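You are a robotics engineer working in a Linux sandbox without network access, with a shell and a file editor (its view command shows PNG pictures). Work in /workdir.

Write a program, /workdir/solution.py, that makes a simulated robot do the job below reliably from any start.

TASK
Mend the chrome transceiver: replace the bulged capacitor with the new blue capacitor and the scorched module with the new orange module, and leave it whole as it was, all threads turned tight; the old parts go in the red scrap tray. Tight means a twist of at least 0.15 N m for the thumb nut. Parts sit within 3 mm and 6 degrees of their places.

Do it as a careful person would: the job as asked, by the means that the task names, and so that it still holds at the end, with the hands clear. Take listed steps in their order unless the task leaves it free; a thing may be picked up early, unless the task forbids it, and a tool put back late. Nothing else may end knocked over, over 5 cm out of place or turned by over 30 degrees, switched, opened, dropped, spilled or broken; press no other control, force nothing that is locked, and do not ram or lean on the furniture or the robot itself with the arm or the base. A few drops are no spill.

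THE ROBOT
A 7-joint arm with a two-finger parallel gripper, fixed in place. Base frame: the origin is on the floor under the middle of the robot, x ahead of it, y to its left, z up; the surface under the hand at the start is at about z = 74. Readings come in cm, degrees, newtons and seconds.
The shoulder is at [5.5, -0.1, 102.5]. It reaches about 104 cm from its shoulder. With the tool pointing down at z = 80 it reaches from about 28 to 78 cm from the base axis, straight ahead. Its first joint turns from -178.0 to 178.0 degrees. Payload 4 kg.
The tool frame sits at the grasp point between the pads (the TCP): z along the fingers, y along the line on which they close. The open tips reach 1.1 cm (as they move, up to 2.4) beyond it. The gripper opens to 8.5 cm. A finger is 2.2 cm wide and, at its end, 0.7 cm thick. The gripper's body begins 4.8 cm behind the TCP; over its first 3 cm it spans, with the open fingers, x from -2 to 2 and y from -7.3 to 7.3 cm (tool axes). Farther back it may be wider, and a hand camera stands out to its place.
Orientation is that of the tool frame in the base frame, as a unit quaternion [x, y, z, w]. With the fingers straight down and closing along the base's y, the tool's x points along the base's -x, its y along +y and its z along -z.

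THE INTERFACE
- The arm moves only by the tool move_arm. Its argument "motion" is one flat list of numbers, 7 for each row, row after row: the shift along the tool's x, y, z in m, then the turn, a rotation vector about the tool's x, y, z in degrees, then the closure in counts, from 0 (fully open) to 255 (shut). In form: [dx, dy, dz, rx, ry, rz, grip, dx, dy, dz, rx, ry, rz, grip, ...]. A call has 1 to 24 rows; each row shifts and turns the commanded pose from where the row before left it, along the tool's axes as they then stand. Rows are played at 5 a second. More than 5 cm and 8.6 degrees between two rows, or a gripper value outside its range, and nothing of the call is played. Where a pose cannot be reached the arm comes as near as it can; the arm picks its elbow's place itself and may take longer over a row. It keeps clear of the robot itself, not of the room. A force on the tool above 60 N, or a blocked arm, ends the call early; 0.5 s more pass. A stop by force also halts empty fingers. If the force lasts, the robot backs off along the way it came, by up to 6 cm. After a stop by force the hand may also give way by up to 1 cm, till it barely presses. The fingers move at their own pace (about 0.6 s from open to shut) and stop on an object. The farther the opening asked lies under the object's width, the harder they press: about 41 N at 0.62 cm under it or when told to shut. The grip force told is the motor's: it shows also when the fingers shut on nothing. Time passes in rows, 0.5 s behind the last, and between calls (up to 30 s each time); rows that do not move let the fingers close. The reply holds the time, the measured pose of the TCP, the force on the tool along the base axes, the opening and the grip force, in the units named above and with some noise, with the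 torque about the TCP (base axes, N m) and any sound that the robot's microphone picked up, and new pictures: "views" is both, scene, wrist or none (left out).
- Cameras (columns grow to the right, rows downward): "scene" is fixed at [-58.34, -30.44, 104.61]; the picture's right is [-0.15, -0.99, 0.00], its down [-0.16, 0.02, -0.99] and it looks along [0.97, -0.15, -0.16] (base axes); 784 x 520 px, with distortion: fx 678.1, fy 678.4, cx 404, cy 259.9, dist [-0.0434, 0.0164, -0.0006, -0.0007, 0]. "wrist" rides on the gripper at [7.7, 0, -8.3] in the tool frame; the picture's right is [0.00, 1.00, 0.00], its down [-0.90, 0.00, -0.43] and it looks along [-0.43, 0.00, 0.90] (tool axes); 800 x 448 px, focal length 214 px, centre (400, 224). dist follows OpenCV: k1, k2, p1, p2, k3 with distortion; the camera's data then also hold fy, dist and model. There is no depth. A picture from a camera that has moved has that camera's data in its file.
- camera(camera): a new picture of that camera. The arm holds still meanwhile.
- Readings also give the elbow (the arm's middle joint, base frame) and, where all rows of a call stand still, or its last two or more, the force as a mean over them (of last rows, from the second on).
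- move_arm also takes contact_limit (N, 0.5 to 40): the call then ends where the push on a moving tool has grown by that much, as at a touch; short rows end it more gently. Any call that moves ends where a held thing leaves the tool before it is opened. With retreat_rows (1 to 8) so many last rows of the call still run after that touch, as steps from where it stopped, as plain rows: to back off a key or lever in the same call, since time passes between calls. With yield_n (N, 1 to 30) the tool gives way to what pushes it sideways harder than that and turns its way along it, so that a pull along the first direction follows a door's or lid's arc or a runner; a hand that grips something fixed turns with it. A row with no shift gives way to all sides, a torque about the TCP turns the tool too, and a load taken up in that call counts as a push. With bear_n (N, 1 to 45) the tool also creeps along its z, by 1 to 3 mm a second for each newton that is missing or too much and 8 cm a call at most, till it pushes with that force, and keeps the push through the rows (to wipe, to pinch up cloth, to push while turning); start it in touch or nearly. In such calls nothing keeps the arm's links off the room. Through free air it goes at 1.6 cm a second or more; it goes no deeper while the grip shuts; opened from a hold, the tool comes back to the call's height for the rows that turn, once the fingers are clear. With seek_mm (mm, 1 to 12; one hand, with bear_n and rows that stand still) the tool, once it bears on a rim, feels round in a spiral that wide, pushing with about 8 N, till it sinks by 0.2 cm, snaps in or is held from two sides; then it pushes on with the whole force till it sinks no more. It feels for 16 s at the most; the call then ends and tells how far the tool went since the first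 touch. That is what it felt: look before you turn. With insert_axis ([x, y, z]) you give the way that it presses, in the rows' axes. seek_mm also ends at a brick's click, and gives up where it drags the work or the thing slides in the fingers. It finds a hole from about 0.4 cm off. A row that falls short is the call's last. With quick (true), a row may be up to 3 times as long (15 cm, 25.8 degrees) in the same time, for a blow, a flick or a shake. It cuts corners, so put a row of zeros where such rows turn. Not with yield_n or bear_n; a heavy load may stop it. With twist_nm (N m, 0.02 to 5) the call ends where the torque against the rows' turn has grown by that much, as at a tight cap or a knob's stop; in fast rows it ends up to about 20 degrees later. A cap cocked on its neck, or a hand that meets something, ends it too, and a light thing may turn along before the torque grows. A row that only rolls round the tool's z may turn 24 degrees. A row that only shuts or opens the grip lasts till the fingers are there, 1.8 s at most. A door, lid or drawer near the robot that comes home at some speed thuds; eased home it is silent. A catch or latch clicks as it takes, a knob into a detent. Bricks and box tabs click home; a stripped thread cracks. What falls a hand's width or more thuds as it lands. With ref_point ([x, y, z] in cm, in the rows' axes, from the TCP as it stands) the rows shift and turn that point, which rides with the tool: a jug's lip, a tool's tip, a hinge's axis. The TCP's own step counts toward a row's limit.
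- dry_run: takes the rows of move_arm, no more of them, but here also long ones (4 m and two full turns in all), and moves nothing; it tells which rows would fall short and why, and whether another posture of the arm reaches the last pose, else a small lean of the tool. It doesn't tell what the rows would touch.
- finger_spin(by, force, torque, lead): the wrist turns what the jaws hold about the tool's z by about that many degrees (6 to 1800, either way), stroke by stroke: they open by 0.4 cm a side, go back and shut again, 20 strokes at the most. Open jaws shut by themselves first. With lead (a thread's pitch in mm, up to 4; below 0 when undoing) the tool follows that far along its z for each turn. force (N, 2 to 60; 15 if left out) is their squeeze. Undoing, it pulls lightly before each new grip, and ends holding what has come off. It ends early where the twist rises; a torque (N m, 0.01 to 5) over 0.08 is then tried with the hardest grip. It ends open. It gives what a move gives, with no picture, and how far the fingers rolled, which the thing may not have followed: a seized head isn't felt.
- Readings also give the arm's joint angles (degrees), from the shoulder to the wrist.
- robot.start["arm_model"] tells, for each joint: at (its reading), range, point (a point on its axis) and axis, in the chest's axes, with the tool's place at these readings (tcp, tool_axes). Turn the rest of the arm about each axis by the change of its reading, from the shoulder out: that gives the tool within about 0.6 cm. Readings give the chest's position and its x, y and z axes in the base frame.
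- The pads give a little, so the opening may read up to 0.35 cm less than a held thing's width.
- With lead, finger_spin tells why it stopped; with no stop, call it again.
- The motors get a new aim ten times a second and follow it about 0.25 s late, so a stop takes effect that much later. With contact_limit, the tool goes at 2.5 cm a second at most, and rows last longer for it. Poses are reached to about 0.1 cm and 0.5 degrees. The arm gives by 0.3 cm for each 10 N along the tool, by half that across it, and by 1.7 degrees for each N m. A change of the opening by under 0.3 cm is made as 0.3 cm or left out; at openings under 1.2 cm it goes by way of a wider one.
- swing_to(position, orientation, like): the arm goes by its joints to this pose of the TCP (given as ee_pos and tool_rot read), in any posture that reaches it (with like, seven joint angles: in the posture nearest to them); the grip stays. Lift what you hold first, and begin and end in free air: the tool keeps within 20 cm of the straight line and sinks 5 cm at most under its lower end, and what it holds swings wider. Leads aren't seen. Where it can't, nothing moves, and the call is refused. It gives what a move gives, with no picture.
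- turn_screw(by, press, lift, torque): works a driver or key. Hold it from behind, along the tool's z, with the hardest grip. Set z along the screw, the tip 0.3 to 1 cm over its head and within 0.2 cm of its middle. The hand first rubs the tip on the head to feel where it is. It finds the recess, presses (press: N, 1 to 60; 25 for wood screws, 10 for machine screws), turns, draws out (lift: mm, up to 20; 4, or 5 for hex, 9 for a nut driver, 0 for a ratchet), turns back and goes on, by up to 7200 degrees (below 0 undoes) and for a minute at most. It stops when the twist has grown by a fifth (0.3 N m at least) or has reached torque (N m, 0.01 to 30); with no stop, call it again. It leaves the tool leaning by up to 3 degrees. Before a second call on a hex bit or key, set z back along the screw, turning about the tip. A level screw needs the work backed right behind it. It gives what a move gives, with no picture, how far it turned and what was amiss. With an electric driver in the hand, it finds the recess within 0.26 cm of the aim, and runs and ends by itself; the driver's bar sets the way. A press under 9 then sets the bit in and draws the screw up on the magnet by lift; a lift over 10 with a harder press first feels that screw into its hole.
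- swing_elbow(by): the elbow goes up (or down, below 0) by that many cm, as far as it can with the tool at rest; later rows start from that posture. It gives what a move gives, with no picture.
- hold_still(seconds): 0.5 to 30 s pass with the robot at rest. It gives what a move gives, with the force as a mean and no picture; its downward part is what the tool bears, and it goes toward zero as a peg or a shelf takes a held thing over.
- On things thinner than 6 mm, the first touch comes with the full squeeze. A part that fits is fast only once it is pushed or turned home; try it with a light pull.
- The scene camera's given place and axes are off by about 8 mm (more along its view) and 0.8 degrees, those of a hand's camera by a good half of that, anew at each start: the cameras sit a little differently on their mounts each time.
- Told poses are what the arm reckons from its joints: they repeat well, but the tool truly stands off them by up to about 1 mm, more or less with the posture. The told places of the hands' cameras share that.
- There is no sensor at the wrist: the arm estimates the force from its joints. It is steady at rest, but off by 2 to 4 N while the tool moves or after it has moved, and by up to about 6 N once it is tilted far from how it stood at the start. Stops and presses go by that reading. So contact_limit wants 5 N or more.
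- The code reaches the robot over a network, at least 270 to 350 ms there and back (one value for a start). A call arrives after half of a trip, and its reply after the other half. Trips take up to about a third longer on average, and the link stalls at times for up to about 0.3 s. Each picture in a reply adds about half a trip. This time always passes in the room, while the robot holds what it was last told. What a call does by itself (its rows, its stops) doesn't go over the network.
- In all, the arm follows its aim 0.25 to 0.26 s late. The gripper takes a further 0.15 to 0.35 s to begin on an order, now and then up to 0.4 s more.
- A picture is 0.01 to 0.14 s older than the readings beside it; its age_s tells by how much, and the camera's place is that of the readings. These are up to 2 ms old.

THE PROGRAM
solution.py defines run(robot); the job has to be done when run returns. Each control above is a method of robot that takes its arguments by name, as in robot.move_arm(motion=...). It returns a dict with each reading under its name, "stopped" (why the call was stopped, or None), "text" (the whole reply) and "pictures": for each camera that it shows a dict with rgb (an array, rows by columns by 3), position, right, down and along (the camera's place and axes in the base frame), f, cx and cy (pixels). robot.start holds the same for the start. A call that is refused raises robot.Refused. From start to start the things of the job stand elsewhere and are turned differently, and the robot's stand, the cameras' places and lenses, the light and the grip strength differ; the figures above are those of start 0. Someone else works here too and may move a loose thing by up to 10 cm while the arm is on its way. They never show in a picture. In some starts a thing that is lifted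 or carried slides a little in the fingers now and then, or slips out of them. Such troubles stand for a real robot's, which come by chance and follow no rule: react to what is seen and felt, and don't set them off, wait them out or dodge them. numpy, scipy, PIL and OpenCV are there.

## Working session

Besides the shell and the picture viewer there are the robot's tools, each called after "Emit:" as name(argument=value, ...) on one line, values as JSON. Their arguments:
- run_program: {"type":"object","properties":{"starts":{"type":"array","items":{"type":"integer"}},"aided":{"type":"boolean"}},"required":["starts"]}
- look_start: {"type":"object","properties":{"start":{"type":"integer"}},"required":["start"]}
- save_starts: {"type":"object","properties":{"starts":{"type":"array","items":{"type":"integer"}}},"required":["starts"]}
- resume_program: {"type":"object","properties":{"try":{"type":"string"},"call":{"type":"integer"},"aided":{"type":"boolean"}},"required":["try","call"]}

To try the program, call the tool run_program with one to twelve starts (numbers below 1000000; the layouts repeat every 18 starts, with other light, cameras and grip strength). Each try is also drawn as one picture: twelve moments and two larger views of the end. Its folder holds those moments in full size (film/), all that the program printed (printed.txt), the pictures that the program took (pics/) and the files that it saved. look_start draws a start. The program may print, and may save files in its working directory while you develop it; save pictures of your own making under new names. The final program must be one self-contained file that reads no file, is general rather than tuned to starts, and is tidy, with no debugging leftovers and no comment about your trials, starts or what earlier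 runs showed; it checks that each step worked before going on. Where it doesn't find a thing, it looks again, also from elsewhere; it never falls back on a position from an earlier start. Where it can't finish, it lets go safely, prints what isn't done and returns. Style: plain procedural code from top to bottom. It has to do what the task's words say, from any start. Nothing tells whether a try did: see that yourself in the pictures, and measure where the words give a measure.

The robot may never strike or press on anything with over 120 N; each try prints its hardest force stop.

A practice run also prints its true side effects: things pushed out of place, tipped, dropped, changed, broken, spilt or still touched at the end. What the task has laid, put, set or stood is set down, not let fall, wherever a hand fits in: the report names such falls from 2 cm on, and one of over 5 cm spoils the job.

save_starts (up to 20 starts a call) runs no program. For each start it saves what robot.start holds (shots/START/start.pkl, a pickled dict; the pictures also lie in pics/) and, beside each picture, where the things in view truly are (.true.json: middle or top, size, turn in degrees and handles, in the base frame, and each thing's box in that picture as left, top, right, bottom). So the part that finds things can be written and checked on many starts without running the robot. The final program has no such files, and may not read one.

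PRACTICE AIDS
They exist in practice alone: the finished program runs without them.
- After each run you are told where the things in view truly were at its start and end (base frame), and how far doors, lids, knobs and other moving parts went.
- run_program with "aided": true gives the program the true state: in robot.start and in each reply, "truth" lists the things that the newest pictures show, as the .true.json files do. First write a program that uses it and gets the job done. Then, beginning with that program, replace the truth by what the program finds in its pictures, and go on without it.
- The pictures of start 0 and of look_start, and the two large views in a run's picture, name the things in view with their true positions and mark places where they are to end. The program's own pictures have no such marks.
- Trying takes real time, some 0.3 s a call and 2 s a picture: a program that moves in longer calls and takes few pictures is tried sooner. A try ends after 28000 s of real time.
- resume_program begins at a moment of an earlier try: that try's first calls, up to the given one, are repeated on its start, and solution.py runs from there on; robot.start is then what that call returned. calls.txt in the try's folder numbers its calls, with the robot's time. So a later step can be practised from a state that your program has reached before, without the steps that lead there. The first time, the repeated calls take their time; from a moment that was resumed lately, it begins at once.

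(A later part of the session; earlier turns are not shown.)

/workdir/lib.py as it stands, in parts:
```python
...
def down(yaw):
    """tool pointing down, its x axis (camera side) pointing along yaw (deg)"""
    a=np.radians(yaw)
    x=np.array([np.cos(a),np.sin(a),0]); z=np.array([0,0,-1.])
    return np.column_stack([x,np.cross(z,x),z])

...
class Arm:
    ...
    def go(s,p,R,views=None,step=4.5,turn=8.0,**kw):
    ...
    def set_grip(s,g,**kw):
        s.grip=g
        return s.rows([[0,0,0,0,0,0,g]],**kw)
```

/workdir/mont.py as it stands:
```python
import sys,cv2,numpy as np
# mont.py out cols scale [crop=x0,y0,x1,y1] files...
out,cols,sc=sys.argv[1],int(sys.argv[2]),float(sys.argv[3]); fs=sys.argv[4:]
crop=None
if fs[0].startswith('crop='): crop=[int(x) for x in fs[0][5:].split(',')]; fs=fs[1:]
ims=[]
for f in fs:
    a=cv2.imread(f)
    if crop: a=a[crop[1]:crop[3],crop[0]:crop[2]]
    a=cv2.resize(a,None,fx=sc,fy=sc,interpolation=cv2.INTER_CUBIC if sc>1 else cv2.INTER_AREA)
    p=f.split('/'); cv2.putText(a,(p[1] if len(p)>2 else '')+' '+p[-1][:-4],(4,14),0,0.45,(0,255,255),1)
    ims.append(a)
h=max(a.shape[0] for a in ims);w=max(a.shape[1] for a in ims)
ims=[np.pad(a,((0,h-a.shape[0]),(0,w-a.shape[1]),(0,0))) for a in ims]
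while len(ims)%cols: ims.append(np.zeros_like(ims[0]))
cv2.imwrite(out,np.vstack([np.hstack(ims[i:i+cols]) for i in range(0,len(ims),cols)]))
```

View /workdir/v/a.png

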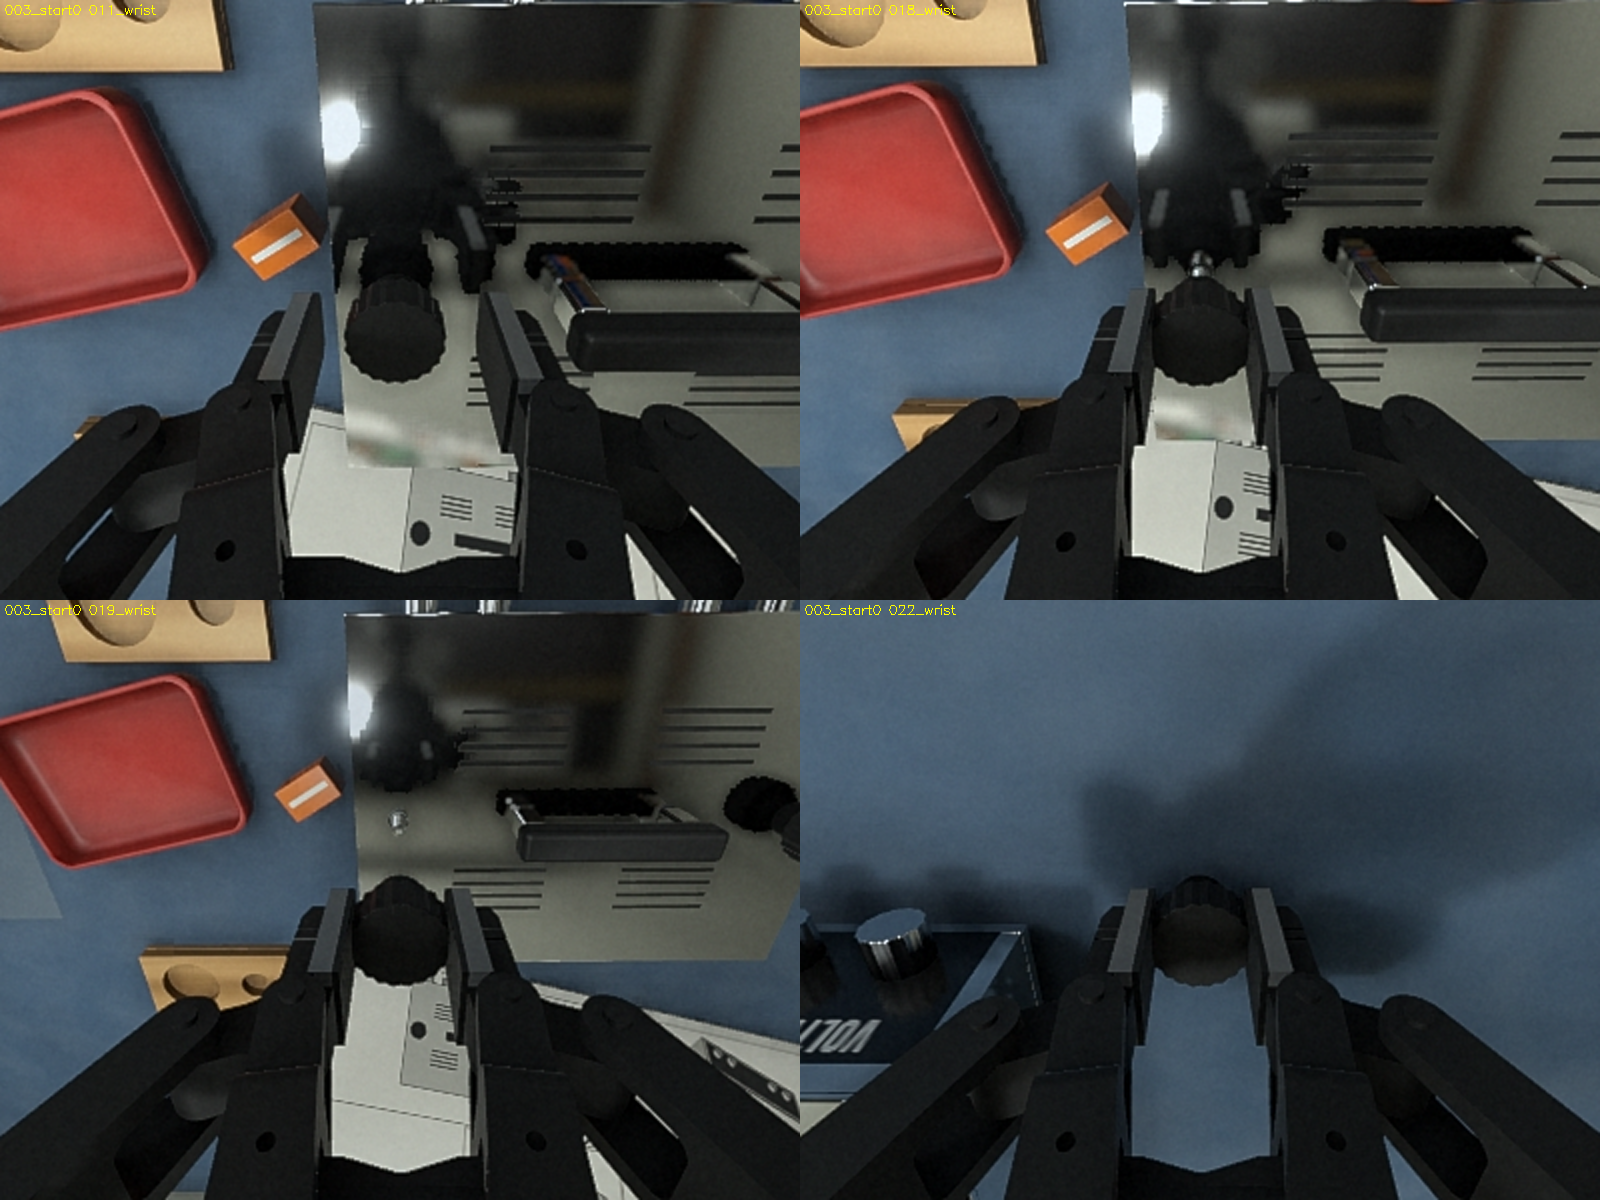

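Emit:
resume_program(try="003_start0", call=32, aided=true)

```text
start 0: the program ran to its end; ended at 468 s after 17 calls; force stops 0; side effects: none; picture: runs/004_start0/film.png
truly, at the start (base frame, cm): chrome cover middle [35.9, -43.0, 81.0], turned -135.0 degrees; blue capacitor middle [13.0, -44.6, 74.9], turned 133.0 degrees; orange module middle [26.3, -52.7, 75.2], turned 77.0 degrees; thumb nut middle [42.1, -36.8, 81.4], turned -135.0 degrees; thumb nut middle [29.7, -49.2, 81.4], turned -135.0 degrees; red scrap tray top [18.7, -59.4, 74.4], turned 58.0 degrees; red scrap tray middle [18.7, -59.4, 75.1], turned 58.0 degrees; transceiver chassis middle [35.5, -42.5, 77.7], turned -135.0 degrees; short bubble sheet middle [6.9, -68.4, 74.2], its own corners [[3.4, -55.0, 74.2], [-6.5, -64.9, 74.2], [10.4, -81.9, 74.2], [20.3, -72.0, 74.2]], 100% lying open
truly, at the end (base frame, cm): loudspeaker middle [39.6, -41.0, 78.6], turned -135.0 degrees; chrome cover middle [60.5, -29.7, 76.2], turned -135.0 degrees; blue capacitor middle [13.0, -44.6, 74.9], turned 133.0 degrees; orange module middle [26.3, -52.7, 75.2], turned 77.0 degrees; screening can middle [33.9, -46.7, 76.5], turned -135.0 degrees; thumb nut middle [44.5, -28.8, 75.2], turned -135.0 degrees; thumb nut middle [40.9, -25.3, 75.2], turned -135.0 degrees; bulged capacitor middle [39.6, -41.0, 76.3], turned -135.0 degrees; red scrap tray top [18.7, -59.4, 74.4], turned 58.0 degrees; transceiver chassis middle [35.4, -42.5, 77.7], turned -135.0 degrees; transceiver leaflet middle [56.5, -59.1, 87.3], turned -152.0 degrees; red scrap tray middle [18.7, -59.4, 75.1], turned 58.0 degrees; short bubble sheet middle [6.9, -68.4, 74.2], its own corners [[3.4, -55.0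, 74.2], [-6.5, -64.9, 74.2], [10.4, -81.9, 74.2], [20.3, -72.0, 74.2]], 100% lying open
.4, -81.9, 74.2], [20.3, -72.0, 74.2]], 'top_z': 74.2, 'own_corners': [[3.4, -55.0, 74.2], [-6.5, -64.9, 74.2], [10.4, -81.9, 74.2], [20.3, -72.0, 74.2]], 'lies_open': 1.0}]
go [ 38.68 -45.88  86.  ] -> [ 38.67 -45.89  86.08] ang err 0.21 F [-0.6, 0.9, 0.9] w 4.51 None [-75.3, 51.1, -41.8, 75.0, 34.4, 66.7, 165.7]
go [ 41.51 -43.05  84.  ] -> [ 41.54 -43.02  83.89] ang err 0.29 F [0.5, -1.5, 2.3] w 4.51 None [-71.1, 51.9, -40.7, 77.7, 35.2, 63.4, 160.5]
go [ 35.85 -48.71  84.  ] -> [ 35.83 -48.69  83.99] ang err 0.77 F [2.4, 0.9, 0.6] w 4.51 None [-79.2, 53.5, -41.4, 74.3, 35.0, 65.0, 170.1]
[{'name': 'loudspeaker', 'centre': [39.6, -41.0, 78.6], 'size': [4.4, 10.2, 1.7], 'yaw': -135.0, 'tilt': 0, 'foot_top_z': [77.8, 79.5]}, {'name': 'chrome cover', 'centre': [60.5, -29.7, 76.2], 'size': [21.5, 16.4, 4.4], 'yaw': -135.0, 'tilt': 0, 'foot_top_z': [74.0, 78.4]}, {'name': 'blue capacitor', 'centre': [13.0, -44.6, 74.9], 'size': [1.8, 1.8, 2.4], 'yaw': 133.0, 'tilt': 90, 'foot_top_z': [74.0, 75.8]}, {'name': 'orange module', 'centre': [26.3, -52.7, 75.2], 'size': [3.0, 2.0, 2.4], 'yaw': 77.0, 'tilt': 0, 'foot_top_z': [74.0, 76.4]}, {'name': 'screening can', 'centre': [33.9, -46.7, 76.5], 'size': [4.9, 4.1, 3.1], 'yaw': -135.0, 'tilt': 0, 'foot_top_z': [75.0, 78.1]}, {'name': 'thumb nut', 'centre': [44.5, -28.8, 75.2], 'size': [2.7, 2.7, 2.5], 'yaw': -135.0, 'tilt': 0, 'foot_top_z': [74.0, 76.5]}, {'name': 'thumb nut', 'centre': [40.9, -25.3, 75.2], 'size': [2.7, 2.7, 2.5], 'yaw': -135.0, 'tilt': 0, 'foot_top_z': [74.0, 76.5]}, {'name': 'bulged capacitor', 'centre': [39.6, -41.0, 76.3], 'size': [1.8, 1.8, 2.6], 'yaw': -135.0, 'tilt': 0, 'foot_top_z': [75.0, 77.7]}, {'name': 'red scrap tray',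 'top': [18.7, -59.4, 74.4], 'size': [11.4, 7.9], 'yaw': 58.0}, {'name': 'transceiver chassis', 'centre': [35.4, -42.5, 77.7], 'size': [21.0, 17.7, 7.4], 'yaw': -135.0, 'tilt': 0, 'foot_top_z': [74.0, 81.4]}, {'name': 'transceiver leaflet', 'centre': [56.5, -59.1, 87.3], 'size': [42.0, 19.3, 26.5], 'yaw': -152.0, 'tilt': 0, 'foot_top_z': [74.0, 100.5]}, {'name': 'red scrap tray', 'centre': [18.7, -59.4, 75.1], 'size': [12.0, 8.5, 2.2], 'yaw': 58.0, 'tilt': 0, 'foot_top_z': [74.0, 76.2]}, {'name': 'short bubble sheet', 'centre': [6.9, -68.4, 74.2], 'corners': [[3.4, -55.0, 74.2], [-6.5, -64.9, 74.2], [10.4, -81.9, 74.2], [20.3, -72.0, 74.2]], 'top_z': 74.2, 'own_corners': [[3.4, -55.0, 74.2], [-6.5, -64.9, 74.2], [10.4, -81.9, 74.2], [20.3, -72.0, 74.2]], 'lies_open': 1.0}]
```

```bash
cd /workdir; grep -E "^(go|width|mean|grasp)" runs/004_start0/printed.txt | cut -c1-200; ls runs/004_start0/pics/*.png | xargs -n1 basename | tr '\n' ' '; P=runs/004_start0/pics; python3 mont.py v/a.png 2 1.6 crop=150,0,650,330 $(ls $P/*wrist.png | tail -4)
```

```text
go [ 42.07 -36.83  88.  ] -> [ 42.1  -36.86  87.91] ang err 0.41 F [0.3, 1.6, -0.3] w 4.55 None [-70.4, 45.0, -44.0, 85.0, 33.0, 63.6, 155.0]
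go [ 35.85 -43.05  90.  ] -> [ 35.84 -42.96  90.09] ang err 0.31 F [0.8, 0.8, -0.2] w 4.55 None [-79.6, 44.2, -44.7, 82.0, 32.4, 67.1, 165.0]
go [ 35.85 -43.05  90.  ] -> [ 35.88 -43.08  90.01] ang err 0.18 F [0.6, 0.8, 1.8] w 4.55 None [-68.0, 38.5, -21.7, 82.3, 15.1, 62.0, 88.6]
go [ 35.85 -43.05  83.9 ] -> [ 35.87 -43.03  83.85] ang err 0.45 F [0.8, 0.4, -0.5] w 4.55 None [-67.8, 43.4, -21.2, 86.3, 17.9, 53.9, 85.8]
mean force: [0.24, 0.93, -0.22]
width: 1.41
grasp_force: 40.8
go [ 35.85 -43.05  86.  ] -> [ 35.85 -43.07  85.98] ang err 0.21 F [0.5, 1.6, -2.2] w 1.41 None [-68.2, 41.7, -21.9, 85.0, 17.2, 56.7, 87.0]
go [ 35.85 -43.05  96.  ] -> [ 35.73 -43.01  96.  ] ang err 0.24 F [0.5, -0.9, -0.9] w 1.41 None [-69.0, 35.0, -23.5, 76.9, 13.9, 70.8, 89.5]
mean force: [0.07, -0.46, -0.74]
width: 1.41
grasp_force: 40.7
go [ 60.6  -29.61  96.  ] -> [ 60.69 -29.65  96.12] ang err 0.31 F [-0.8, 1.7, -1.2] w 1.41 None [-36.2, 49.1, -20.7, 49.1, 15.7, 83.9, 65.9]
go [ 60.6  -29.61  81.  ] -> [ 60.61 -29.61  81.08] ang err 0.34 F [-0.8, 0.6, -0.5] w 1.41 None [-37.3, 56.6, -20.0, 62.8, 18.9, 63.5, 62.1]
go [ 60.6  -29.61  76.  ] -> [ 60.55 -29.65  79.06] ang err 0.32 F [0.0, 0.8, -1.3] w 1.41 stopped in row 2: the force on the tool changed by as much as was asked; the commanded pose now lies on the r
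go [ 60.6  -29.61  92.  ] -> [ 60.51 -29.63  92.05] ang err 0.55 F [0.1, 1.0, -0.2] w 4.51 None [-37.4, 50.2, -21.3, 54.9, 16.3, 77.3, 65.1]
go [ 35.85 -43.05  95.  ] -> [ 35.87 -43.05  95.1 ] ang err 0.37 F [-0.6, 2.3, -0.5] w 4.51 None [-79.6, 41.2, -46.1, 77.1, 30.0, 74.1, 167.7]
go [ 38.68 -45.88  86.  ] -> [ 38.67 -45.89  86.08] ang err 0.21 F [-0.6, 0.9, 0.9] w 4.51 None [-75.3, 51.1, -41.8, 75.0, 34.4, 66.7, 165.7]
go [ 41.51 -43.05  84.  ] -> [ 41.54 -43.02  83.89] ang err 0.29 F [0.5, -1.5, 2.3] w 4.51 None [-71.1, 51.9, -40.7, 77.7, 35.2, 63.4, 160.5]
go [ 35.85 -48.71  84.  ] -> [ 35.83 -48.69  83.99] ang err 0.77 F [2.4, 0.9, 0.6] w 4.51 None [-79.2, 53.5, -41.4, 74.3, 35.0, 65.0, 170.1]
042_wrist.png 043_wrist.png 044_wrist.png 045_wrist.png 046_wrist.png 047_wrist.png 050_scene.png 050_wrist.png 052_scene.png 052_wrist.png 054_scene.png 054_wrist.png 056_wrist.png 057_scene.png 057_wrist.png 058_wrist.png 059_wrist.png 060_wrist.png 
```

View /workdir/v/a.png

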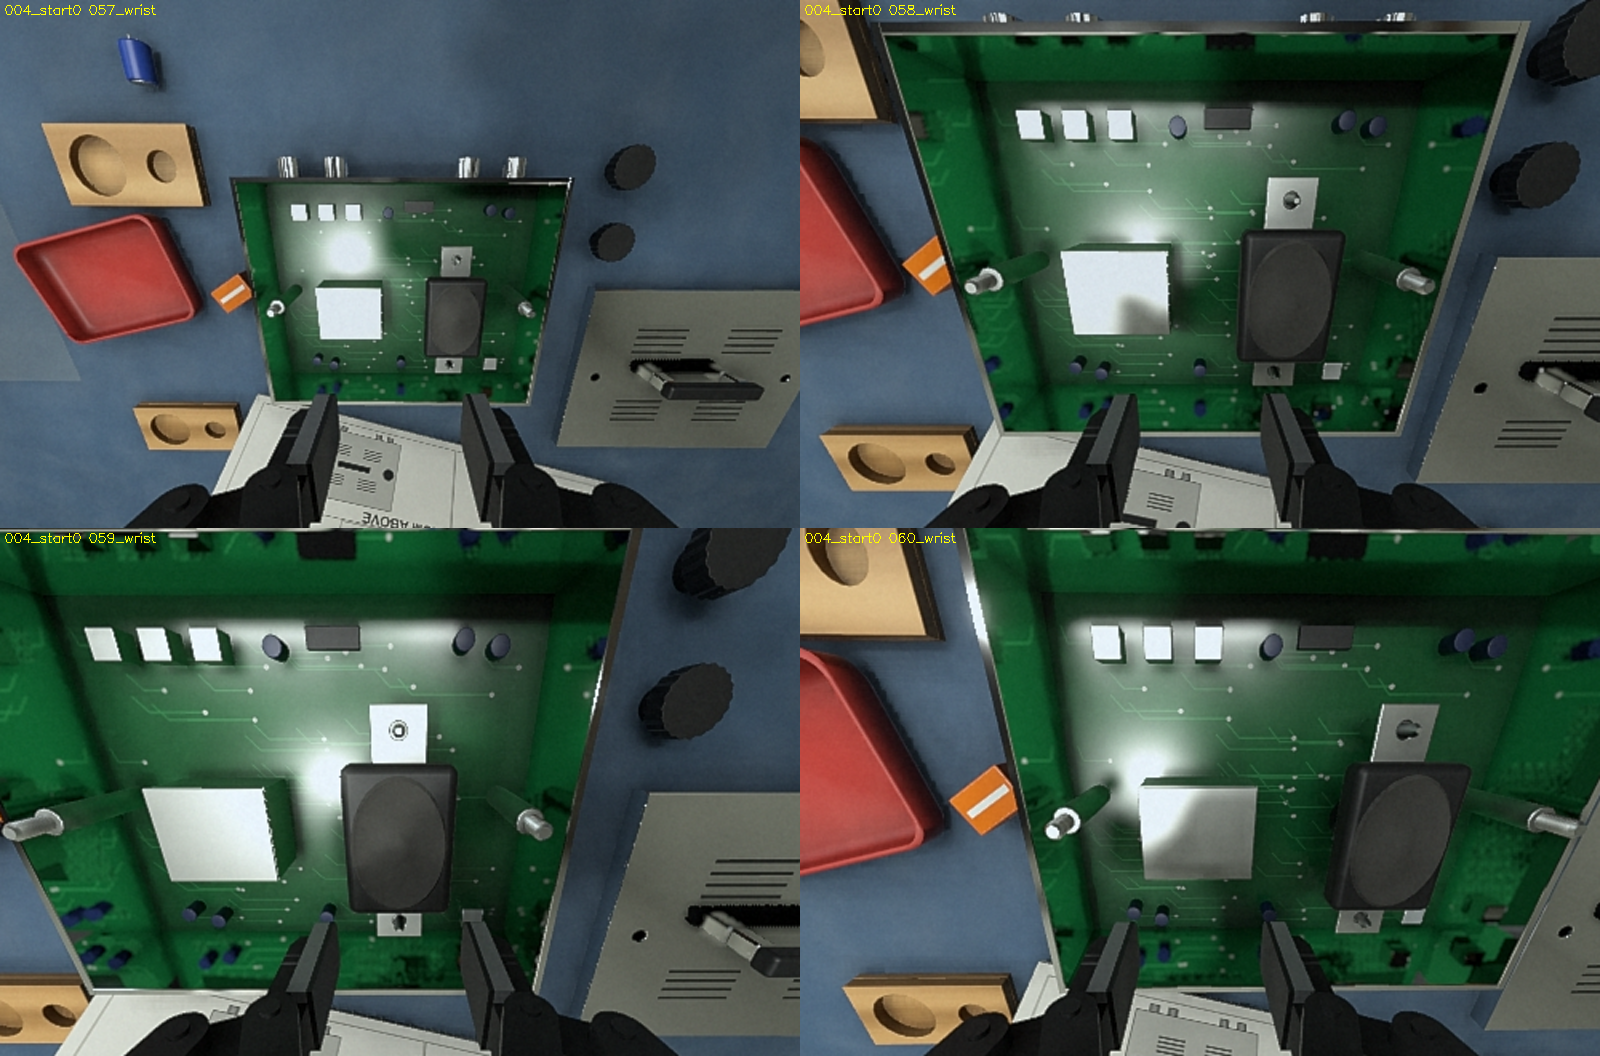

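```bash
cd /workdir; tail -3 runs/004_start0/calls.txt; head -2 runs/004_start0/calls.txt
cat > solution.py <<'EOF'
import sys; sys.path.insert(0,'/workdir')
exec(open('/workdir/lib.py').read())
def G(w): return int(round(np.clip((8.51-w)/8.51*255*0.995,0,255)))
def run(robot):
    a=Arm(robot)
    c=np.array([35.83,-43.03,0]); 
    ey=np.array([1,-1,0])/2**.5   # away from robot
    ex=np.array([-1,-1,0])/2**.5
    def P(x,y,z): return c+x*ex+y*ey+[0,0,z]
    def tr(n):
        for t in a.last['truth']:
            if t['name'] in n: 
                d=np.array(t['centre'])-c; print('   T',t['name'],round(d@ex,2),round(d@ey,2),d[2],t['size'],t['yaw'],t['tilt'])
    R=down(135); R2=down(45)
    a.grip=G(5.4)
    a.go(P(-4.1,1.2,86),R)
    a.go(P(-4.1,1.2,80.4),R,contact_limit=8,views='wrist')
    r=a.set_grip(255,views='wrist'); print(r['width'])
    a.go(P(-4.1,1.2,83),R,step=0.5,views='wrist')
    a.go(P(-4.1,1.2,90),R,views='wrist')
    a.go(P(-24,-8,90),R)
    a.go(P(-24,-8,79),R)
    a.go(P(-24,-8,75),R,contact_limit=6,views='wrist')
    a.set_grip(G(5.4))
    a.go(P(-24,-8,86),R,views='wrist'); tr(['loudspeaker'])
    a.grip=G(5.2)
    a.go(P(4,1.2,88),R2)
    a.go(P(4,1.2,82),R2,views='wrist')
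    a.go(P(4,1.2,78.8),R2,contact_limit=8,views='wrist')
    r=a.set_grip(255,views='wrist'); print(r['width'])
    a.go(P(4,1.2,80),R2,step=0.3); print(robot.hold_still(seconds=0.5)['text'])
    a.go(P(4,1.2,83),R2,step=0.5,views='wrist')
    a.go(P(4,1.2,90),R2,views='wrist')
    a.go(P(-32,-8,90),R2)
    a.go(P(-32,-8,80),R2)
    a.go(P(-32,-8,75),R2,contact_limit=6,views='wrist')
    a.set_grip(G(5.4))
    a.go(P(-32,-8,88),R2,views='wrist'); tr(['screening can'])
    a.go(P(0,0,90),R,views='wrist')
    a.go(P(0,4,84),R,views='wrist')
    a.go(P(-4,4,82),R,views='wrist')
    a.go(P(4,4,82),R,views='wrist')
    tr([t['name'] for t in a.last['truth'] if 'size' in t and 'centre' in t and 'tray' not in t['name']])
EOF
```

```text
47 464.8 s move_arm
48 466.2 s move_arm
49 467.7 s move_arm
1 2.7 s move_arm
2 4.5 s move_arm
```

Emit:
resume_program(try="004_start0", call=49, aided=true)

```text
start 0: the program ran to its end; ended at 521 s after 27 calls; force stops 0; side effects: none; picture: runs/005_start0/film.png
truly, at the start (base frame, cm): chrome cover middle [35.9, -43.0, 81.0], turned -135.0 degrees; blue capacitor middle [13.0, -44.6, 74.9], turned 133.0 degrees; orange module middle [26.3, -52.7, 75.2], turned 77.0 degrees; thumb nut middle [42.1, -36.8, 81.4], turned -135.0 degrees; thumb nut middle [29.7, -49.2, 81.4], turned -135.0 degrees; red scrap tray top [18.7, -59.4, 74.4], turned 58.0 degrees; red scrap tray middle [18.7, -59.4, 75.1], turned 58.0 degrees; transceiver chassis middle [35.5, -42.5, 77.7], turned -135.0 degrees; short bubble sheet middle [6.9, -68.4, 74.2], its own corners [[3.4, -55.0, 74.2], [-6.5, -64.9, 74.2], [10.4, -81.9, 74.2], [20.3, -72.0, 74.2]], 100% lying open
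truly, at the end (base frame, cm): loudspeaker middle [47.2, -20.3, 74.8], turned -135.0 degrees; chrome cover middle [60.5, -29.7, 76.2], turned -135.0 degrees; blue capacitor middle [13.0, -44.6, 74.9], turned 133.0 degrees; orange module middle [26.3, -52.7, 75.2], turned 77.0 degrees; screening can middle [52.9, -14.7, 75.5], turned -135.0 degrees; thumb nut middle [44.5, -28.8, 75.2], turned -135.0 degrees; thumb nut middle [40.9, -25.3, 75.2], turned -135.0 degrees; bulged capacitor middle [39.6, -41.0, 76.3], turned -135.0 degrees; scorched module middle [33.9, -46.7, 76.2], turned -135.0 degrees; red scrap tray top [18.7, -59.4, 74.4], turned 58.0 degrees; transceiver chassis middle [35.4, -42.5, 77.7], turned -135.0 degrees; red scrap tray middle [18.7, -59.4, 75.1], turned 58.0 degrees; transceiver leaflet middle [56.5, -59.1, 87.3], turned -152.0 degrees; short bubble sheet middle [6.9, -68.4, 74.2], its own corners [[3.4, -55.0, 74.2], [-6.5, -64.9, 74.2], [10.4, -81.9, 74.2], [20.3, -72.0, 74.2]], 100% lying open
, -0.2]
wrist_torque: [0.03, 0.32, -0.02]
width: 4.11
grasp_force: 41.0
joint angles: [-69.0, 47.9, -17.0, 84.2, 16.5, 50.1, 91.9]
elbow: [16.58, -29.23, 130.79]
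chest position: [0.0, 0.0, 102.47]
chest axes: [[1.0, 0.0, 0.0], [0.0, 1.0, 0.0], [0.0, 0.0, 1.0]]
go [ 33.85 -46.71  83.  ] -> [ 33.79 -46.74  82.99] ang err 0.42 F [0.9, -1.0, 1.6] w 4.11 None [-69.2, 45.7, -17.6, 82.0, 15.4, 54.9, 92.3]
go [ 33.85 -46.71  90.  ] -> [ 33.9  -46.66  90.08] ang err 0.21 F [0.5, 1.7, 0.1] w 4.11 None [-69.7, 40.4, -19.0, 77.7, 13.7, 64.1, 94.2]
go [ 52.8  -14.75  90.  ] -> [ 52.82 -14.87  89.95] ang err 0.27 F [-0.3, 0.0, 0.8] w 4.11 None [-31.1, 34.8, -21.2, 89.3, 13.7, 58.7, 51.2]
go [ 52.8  -14.75  80.  ] -> [ 52.86 -14.62  80.04] ang err 0.33 F [-0.5, 0.1, 2.5] w 4.11 None [-28.6, 42.8, -17.7, 95.8, 17.4, 43.8, 47.8]
go [ 52.8  -14.75  75.  ] -> [ 52.86 -14.75  77.82] ang err 0.16 F [-0.4, 0.8, 1.0] w 4.11 stopped in row 2: the force on the tool changed by as much as was asked; the commanded pose now lies on the row's line, as far along as the tool got [-28.2, 45.1, -16.8, 96.4, 18.2, 41.0, 47.3]
go [ 52.8  -14.75  88.  ] -> [ 52.79 -14.71  88.04] ang err 0.03 F [1.1, 1.1, 0.6] w 5.39 None [-30.3, 35.9, -20.2, 91.2, 14.2, 55.4, 50.6]
   T screening can -32.1 -7.96 75.5 [4.9, 4.1, 3.1] -135.0 0
go [ 35.83 -43.03  90.  ] -> [ 35.77 -43.03  89.92] ang err 0.46 F [-0.7, 0.6, 0.9] w 5.39 None [-79.3, 44.1, -43.4, 81.6, 30.9, 66.8, 166.8]
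go [ 38.66 -45.86  84.  ] -> [ 38.65 -45.96  84.05] ang err 0.26 F [-0.1, 2.1, -0.3] w 5.39 None [-74.6, 52.1, -39.7, 76.3, 34.5, 63.7, 165.5]
go [ 41.49 -43.03  82.  ] -> [ 41.5  -43.01  81.86] ang err 0.36 F [-0.1, 0.3, 3.1] w 5.39 None [-70.3, 52.9, -38.5, 79.1, 35.4, 60.2, 160.1]
go [ 35.83 -48.69  82.  ] -> [ 35.76 -48.67  82.04] ang err 0.49 F [-1.5, 0.3, 1.3] w 5.39 None [-78.5, 54.4, -39.4, 75.8, 35.2, 61.9, 169.7]
   T loudspeaker -24.11 -8.03 74.8 [4.4, 10.2, 1.7] -135.0 0
   T chrome cover -26.87 8.02 76.2 [21.5, 16.4, 4.4] -135.0 0
   T blue capacitor 17.25 -15.03 74.9 [1.8, 1.8, 2.4] 133.0 90
   T orange module 13.58 0.1 75.2 [3.0, 2.0, 2.4] 77.0 0
   T thumb nut -16.19 -3.93 75.2 [2.7, 2.7, 2.5] -135.0 0
   T thumb nut -16.12 -8.95 75.2 [2.7, 2.7, 2.5] -135.0 0
   T bulged capacitor -4.1 1.23 76.3 [1.8, 1.8, 2.6] -135.0 0
   T scorched module 3.96 1.23 76.2 [3.0, 2.0, 2.4] -135.0 0
   T transceiver chassis -0.07 -0.68 77.7 [21.0, 17.7, 7.4] -135.0 0
   T transceiver leaflet -3.25 25.98 87.3 [42.0, 19.3, 26.5] -152.0 0
```

```bash
cd /workdir; grep -E "^(go|width|mean|grasp|[0-9])" runs/005_start0/printed.txt | cut -c1-130 | head -18; ls runs/005_start0/pics/*.png | xargs -n1 basename | tr '\n' ' '; P=runs/005_start0/pics; python3 mont.py v/a.png 2 1.6 crop=150,0,650,330 $(ls $P/*wrist.png | tail -4); python3 mont.py v/b.png 4 1.3 crop=250,110,550,400 $(ls $P/*wrist.png | tail -17 | head -12)
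```

```text
go [ 39.58 -40.98  86.  ] -> [ 39.57 -41.02  85.95] ang err 0.35 F [1.4, 1.0, 1.3] w 5.39 None [-73.4, 47.3, -41.7, 83.5, 34.0, 62
go [ 39.58 -40.98  80.4 ] -> [ 39.59 -40.97  80.38] ang err 0.18 F [0.5, -0.1, 1.4] w 5.39 None [-72.3, 51.9, -39.1, 85.9, 36.8, 5
4.4
go [ 39.58 -40.98  83.  ] -> [ 39.64 -40.95  82.96] ang err 0.14 F [1.0, 0.0, -0.9] w 4.4 None [-72.9, 49.7, -40.4, 84.9, 35.3, 58
go [ 39.58 -40.98  90.  ] -> [ 39.59 -40.92  90.02] ang err 0.37 F [-1.1, 0.6, 0.1] w 4.4 None [-73.8, 44.4, -43.1, 80.6, 31.6, 67
go [ 47.14 -20.4   90.  ] -> [ 47.12 -20.45  89.93] ang err 0.26 F [-1.5, 0.0, -1.5] w 4.4 None [-54.7, 37.1, -44.9, 95.4, 29.5, 6
go [ 47.14 -20.4   79.  ] -> [ 47.34 -20.33  79.06] ang err 0.45 F [-0.4, 0.4, 1.5] w 4.4 None [-50.3, 46.2, -37.5, 102.0, 38.0, 4
go [ 47.14 -20.4   75.  ] -> [ 47.16 -20.44  76.66] ang err 0.31 F [1.1, -0.3, 3.7] w 4.4 stopped in row 1: the force on the tool 
go [ 47.14 -20.4   86.  ] -> [ 47.17 -20.39  86.06] ang err 0.37 F [-0.2, 1.1, 1.1] w 5.39 None [-53.1, 39.8, -42.4, 98.7, 32.5, 5
go [ 33.85 -46.71  88.  ] -> [ 33.94 -46.78  87.93] ang err 0.23 F [-0.3, 0.5, 0.1] w 5.39 None [-69.7, 42.1, -18.8, 79.0, 14.5, 6
go [ 33.85 -46.71  82.  ] -> [ 33.9  -46.67  82.  ] ang err 0.23 F [0.5, 0.1, 0.7] w 5.39 None [-69.2, 46.5, -17.6, 82.5, 15.8, 53
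go [ 33.85 -46.71  78.8 ] -> [ 33.82 -46.68  78.74] ang err 0.34 F [1.9, 1.0, 1.3] w 5.39 None [-68.8, 49.3, -16.8, 83.8, 16.7, 49
4.11
go [ 33.85 -46.71  80.  ] -> [ 33.83 -46.71  80.01] ang err 0.49 F [1.2, -0.2, -0.1] w 4.11 None [-69.0, 47.9, -17.0, 84.2, 16.5, 
mean force: [1.25, -0.03, -0.2]
width: 4.11
grasp_force: 41.0
go [ 33.85 -46.71  83.  ] -> [ 33.79 -46.74  82.99] ang err 0.42 F [0.9, -1.0, 1.6] w 4.11 None [-69.2, 45.7, -17.6, 82.0, 15.4, 5
062_wrist.png 064_wrist.png 065_wrist.png 066_wrist.png 067_wrist.png 071_wrist.png 073_wrist.png 075_wrist.png 076_wrist.png 077_wrist.png 080_wrist.png 081_wrist.png 085_wrist.png 087_wrist.png 088_wrist.png 089_wrist.png 090_wrist.png 091_wrist.png 
```

View /workdir/v/a.png

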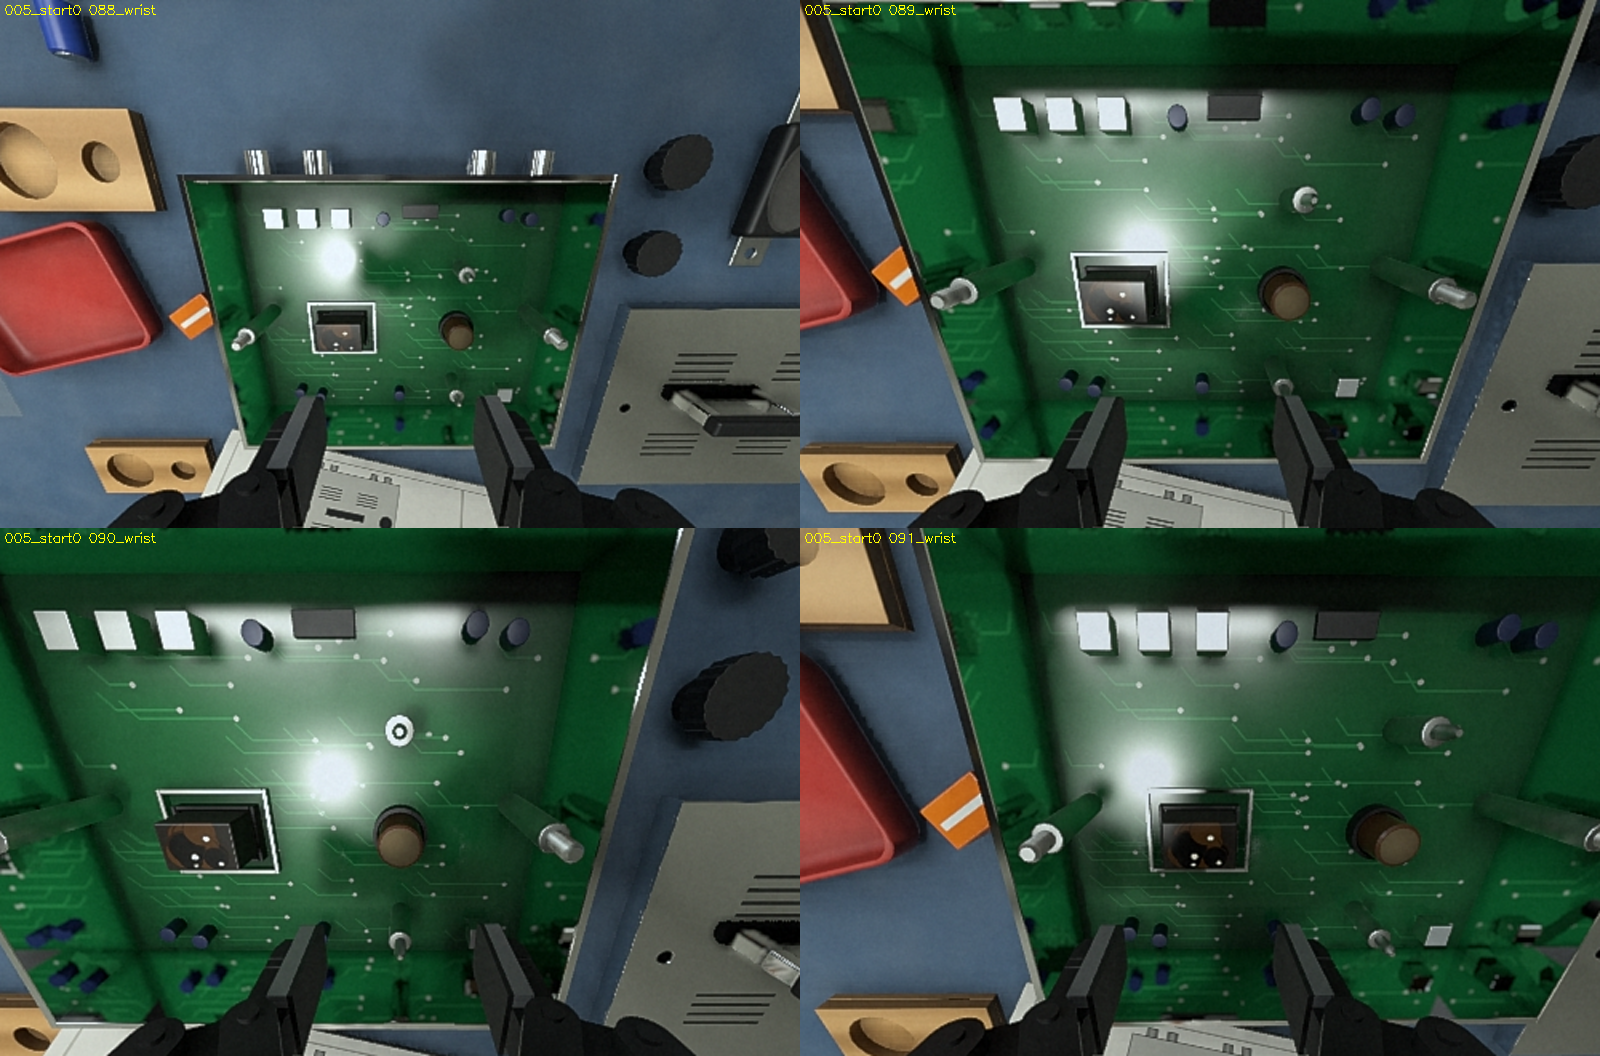

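View /workdir/v/b.png

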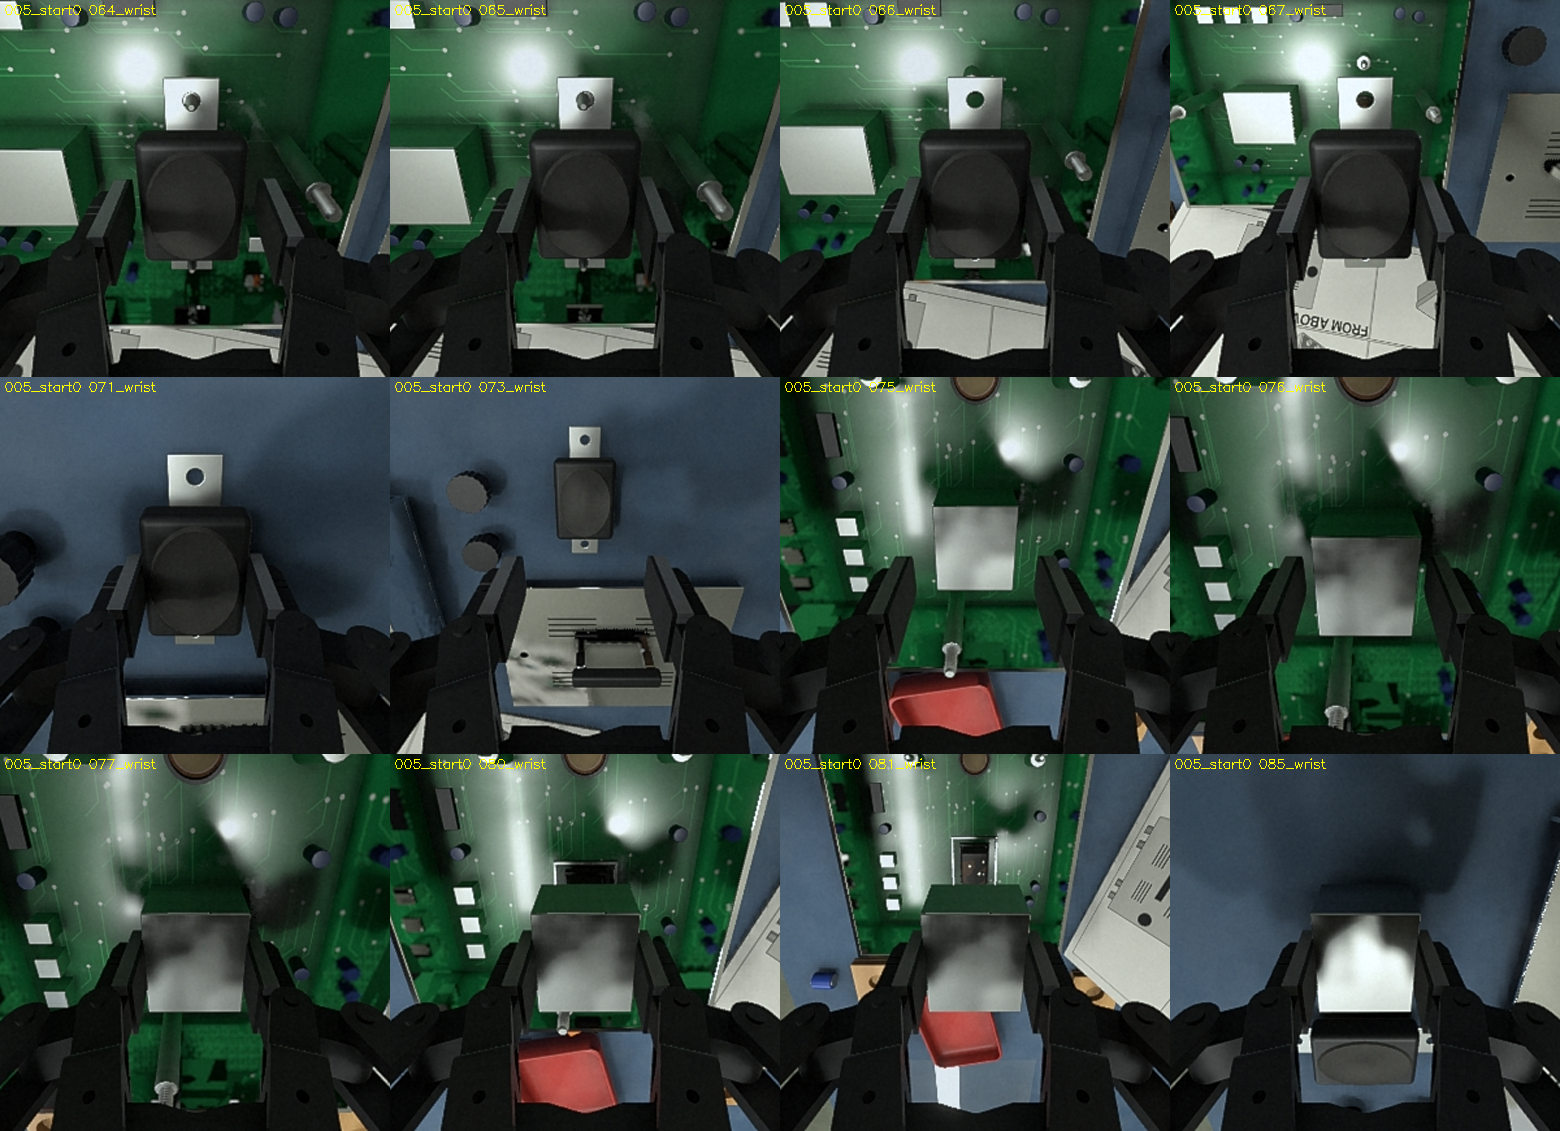

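```bash
cd /workdir; cat >> lib.py <<'EOF'
def G(w): return int(round(np.clip((8.51-w)/8.51*255*0.995,0,255)))
c=np.array([35.83,-43.03,0]); ey=np.array([1,-1,0])/2**.5; ex=np.array([-1,-1,0])/2**.5
def P(x,y,z): return c+x*ex+y*ey+[0,0,z]
def tr(a,*n):
    for t in a.last['truth']:
        if any(k in t['name'] for k in n) and 'centre' in t:
            d=np.array(t['centre'])-c; print('   T',t['name'],round(d@ex,2),round(d@ey,2),d[2],t['yaw'],t['tilt'],t['foot_top_z'])
def say(r):
    print('   R',' | '.join(l for l in r['text'].split('\n') if not l.startswith(('chest','elbow','joint','tool_rot','time'))))
EOF
sed -i "s/print('go',np.round(p,2).*/print('go',np.round([(p-c)@ex,(p-c)@ey,p[2]],2),'err',np.round(p1-p,2),'%.2f'%np.degrees(Rot.from_matrix(R.T@R1).magnitude()),'F',s.last['contact_force'],'w',s.last['width'],(s.last['stopped'] or '')[:50])/" lib.py
cat > solution.py <<'EOF'
exec(open('/workdir/lib.py').read())
def run(robot):
    a=Arm(robot)
    R=down(135); R2=down(45)
    a.grip=G(3.0)
    a.go(P(-4.1,1.23,84),R)
    a.go(P(-4.1,1.23,78.6),R,contact_limit=8,views='wrist')
    r=a.set_grip(255); say(r)
    for z in (78.8,79.0,79.3,79.6,80.0):
        a.go(P(-4.1,1.23,z),R)
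    a.go(P(-4.1,1.23,88),R,views='wrist')
    T=np.array([18.7,-59.4,0]); Rt=down(58+90)
    u=np.array([np.cos(np.radians(58)),np.sin(np.radians(58)),0])
    a.go(T+2.5*u+[0,0,88],Rt)
    a.go(T+2.5*u+[0,0,80],Rt)
    a.go(T+2.5*u+[0,0,76],Rt,contact_limit=6)
    a.set_grip(G(3))
    a.go(T+2.5*u+[0,0,88],Rt,views='wrist')
    a.grip=G(3.2)
    a.go(P(4,1.23,88),R2)
    a.go(P(4,1.23,81),R2)
    a.go(P(4,1.23,78.5),R2,contact_limit=8,views='wrist')
    r=a.set_grip(255); say(r)
    for z in (78.7,78.9,79.2,79.5,80.0):
        a.go(P(4,1.23,z),R2)
    a.go(P(4,1.23,88),R2,views='wrist')
    Rt=down(58)
    a.go(T-2*u+[0,0,88],Rt)
    a.go(T-2*u+[0,0,80],Rt)
    a.go(T-2*u+[0,0,76],Rt,contact_limit=6)
    a.set_grip(G(3))
    a.go(T-2*u+[0,0,88],Rt,views='wrist')
    a.grip=0
    a.go(P(0,4,84),R,views='wrist')
    a.go(P(-4,4,82),R,views='wrist')
    a.go(P(4,4,82),R,views='wrist')
    a.go(P(4,4,90),R)
    tr(a,'capac','module')
EOF
```

```text
(no output)
```

Emit:
resume_program(try="005_start0", call=76, aided=true)

```text
start 0: the program ran to its end; ended at 574 s after 33 calls; force stops 0; side effects: none; picture: runs/006_start0/film.png
truly, at the start (base frame, cm): chrome cover middle [35.9, -43.0, 81.0], turned -135.0 degrees; blue capacitor middle [13.0, -44.6, 74.9], turned 133.0 degrees; orange module middle [26.3, -52.7, 75.2], turned 77.0 degrees; thumb nut middle [42.1, -36.8, 81.4], turned -135.0 degrees; thumb nut middle [29.7, -49.2, 81.4], turned -135.0 degrees; red scrap tray top [18.7, -59.4, 74.4], turned 58.0 degrees; red scrap tray middle [18.7, -59.4, 75.1], turned 58.0 degrees; transceiver chassis middle [35.5, -42.5, 77.7], turned -135.0 degrees; short bubble sheet middle [6.9, -68.4, 74.2], its own corners [[3.4,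 -55.0, 74.2], [-6.5, -64.9, 74.2], [10.4, -81.9, 74.2], [20.3, -72.0, 74.2]], 100% lying open
truly, at the end (base frame, cm): loudspeaker middle [47.2, -20.3, 74.8], turned -135.0 degrees; chrome cover middle [60.5, -29.7, 76.2], turned -135.0 degrees; blue capacitor middle [13.0, -44.6, 74.9], turned 133.0 degrees; orange module middle [26.3, -52.7, 75.2], turned 77.0 degrees; screening can middle [52.9, -14.7, 75.5], turned -135.0 degrees; thumb nut middle [44.5, -28.8, 75.2], turned -135.0 degrees; thumb nut middle [40.9, -25.3, 75.2], turned -135.0 degrees; bulged capacitor middle [21.3, -56.4, 75.3], turned 148.0 degrees; scorched module middle [17.8, -61.1, 75.6], turned -122.0 degrees; red scrap tray top [18.7, -59.4, 74.4], turned 58.0 degrees; transceiver chassis middle [35.4, -42.5, 77.7], turned -135.0 degrees; transceiver leaflet middle [56.5, -59.1, 87.3], turned -152.0 degrees; red scrap tray middle [18.7, -59.4, 75.1], turned 58.0 degrees; short bubble sheet middle [6.9, -68.4, 74.2], its own corners [[3.4, -55.0, 74.2], [-6.5, -64.9, 74.2], [10.4, -81.9, 74.2], [20.3, -72.0, 74.2]], 100% lying open
 err [-0.06 -0.04  0.  ] 0.24 F [-3.2, -1.9, 2.0] w 1.8 
go [-4.1   1.23 79.  ] err [-0.06 -0.04  0.01] 0.26 F [-3.1, -2.3, 1.2] w 1.8 
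go [-4.1   1.23 79.3 ] err [0.22 0.17 0.03] 0.27 F [1.3, 0.5, 1.9] w 1.8 
go [-4.1   1.23 79.6 ] err [-0.05 -0.02 -0.01] 0.24 F [1.4, -0.3, 0.9] w 1.8 
go [-4.1   1.23 80.  ] err [0.05 0.   0.05] 0.08 F [2.3, 1.1, 1.3] w 1.8 
go [-4.1   1.23 88.  ] err [-0.07  0.01  0.02] 0.38 F [-0.6, 0.5, -0.2] w 1.8 
go [21.25 -1.1  88.  ] err [ 2.6   2.19 -0.17] 1.83 F [0.4, 0.0, 1.3] w 1.8 
go [21.25 -1.1  80.  ] err [2.27 2.08 6.9 ] 1.83 F [0.8, 1.2, 0.6] w 1.8 
go [21.25 -1.1  76.  ] err [1.89 1.88 9.  ] 2.44 F [0.1, 2.9, 1.1] w 1.8 
go [21.25 -1.1  88.  ] err [ 1.76  1.78 -2.89] 2.44 F [1.5, 1.9, 0.5] w 3.04 
go [ 4.    1.23 88.  ] err [ 0.03  0.1  -0.03] 0.57 F [0.0, 0.5, -0.9] w 3.37 
go [ 4.    1.23 81.  ] err [ 0.01  0.05 -0.08] 0.65 F [1.4, 0.9, 1.3] w 3.37 
go [ 4.    1.23 78.5 ] err [-0.   -0.   -0.03] 0.14 F [0.5, 2.3, 1.7] w 3.37 
   R ee_pos: [33.84, -46.66, 78.51] | contact_force: [-0.8, 3.6, 2.5] | mean force: [-0.21, 3.0, 2.14] | wrist_torque: [-0.22, 0.23, 0.0] | width: 2.0 | grasp_force: 40.8
go [ 4.    1.23 78.7 ] err [-0.03  0.07 -0.19] 0.14 F [-0.8, 3.7, -1.3] w 2.0 
go [ 4.    1.23 78.9 ] err [-0.03  0.04 -0.19] 0.37 F [-0.6, 4.0, -5.6] w 2.0 
go [ 4.    1.23 79.2 ] err [ 0.14 -0.19  0.32] 0.35 F [1.0, -0.7, 0.6] w 2.0 
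go [ 4.    1.23 79.5 ] err [-0.05 -0.04  0.03] 0.35 F [0.2, -0.1, 0.9] w 2.0 
go [ 4.    1.23 80.  ] err [0.07 0.05 0.01] 0.68 F [0.0, 0.9, 0.9] w 2.0 
go [ 4.    1.23 88.  ] err [-0.04 -0.    0.01] 0.33 F [-1.3, 2.0, 1.0] w 2.0 
go [25.64 -0.09 88.  ] err [-0.18  0.07  0.05] 0.57 F [1.3, 1.8, 0.8] w 2.0 
go [25.64 -0.09 80.  ] err [ 0.08 -0.04  0.08] 0.16 F [-0.5, -1.8, 1.9] w 2.0 
go [25.64 -0.09 76.  ] err [0.06 0.07 1.91] 0.19 F [0.6, 0.8, 2.2] w 2.0 stopped in row 1: the force on the tool changed by
go [25.64 -0.09 88.  ] err [-0.07  0.01  0.06] 0.28 F [0.8, 0.9, -0.6] w 3.08 
go [ 0.  4. 84.] err [ 0.09 -0.1  -0.07] 0.38 F [1.3, 0.9, 0.4] w 8.51 
go [-4.  4. 82.] err [ 0.01  0.08 -0.06] 0.18 F [0.6, 2.7, 0.4] w 8.51 
go [ 4.  4. 82.] err [-0.04  0.01  0.02] 0.40 F [2.0, 2.4, -0.8] w 8.51 
go [ 4.  4. 90.] err [ 0.1  -0.03  0.1 ] 0.23 F [-0.5, -0.5, 1.1] w 8.51 
   T blue capacitor 17.25 -15.03 74.9 133.0 90 [74.0, 75.8]
   T orange module 13.58 0.1 75.2 77.0 0 [74.0, 76.4]
   T bulged capacitor 19.73 -0.82 75.3 148.0 90 [74.4, 76.2]
   T scorched module 25.53 0.03 75.6 -122.0 0 [74.4, 76.8]
```

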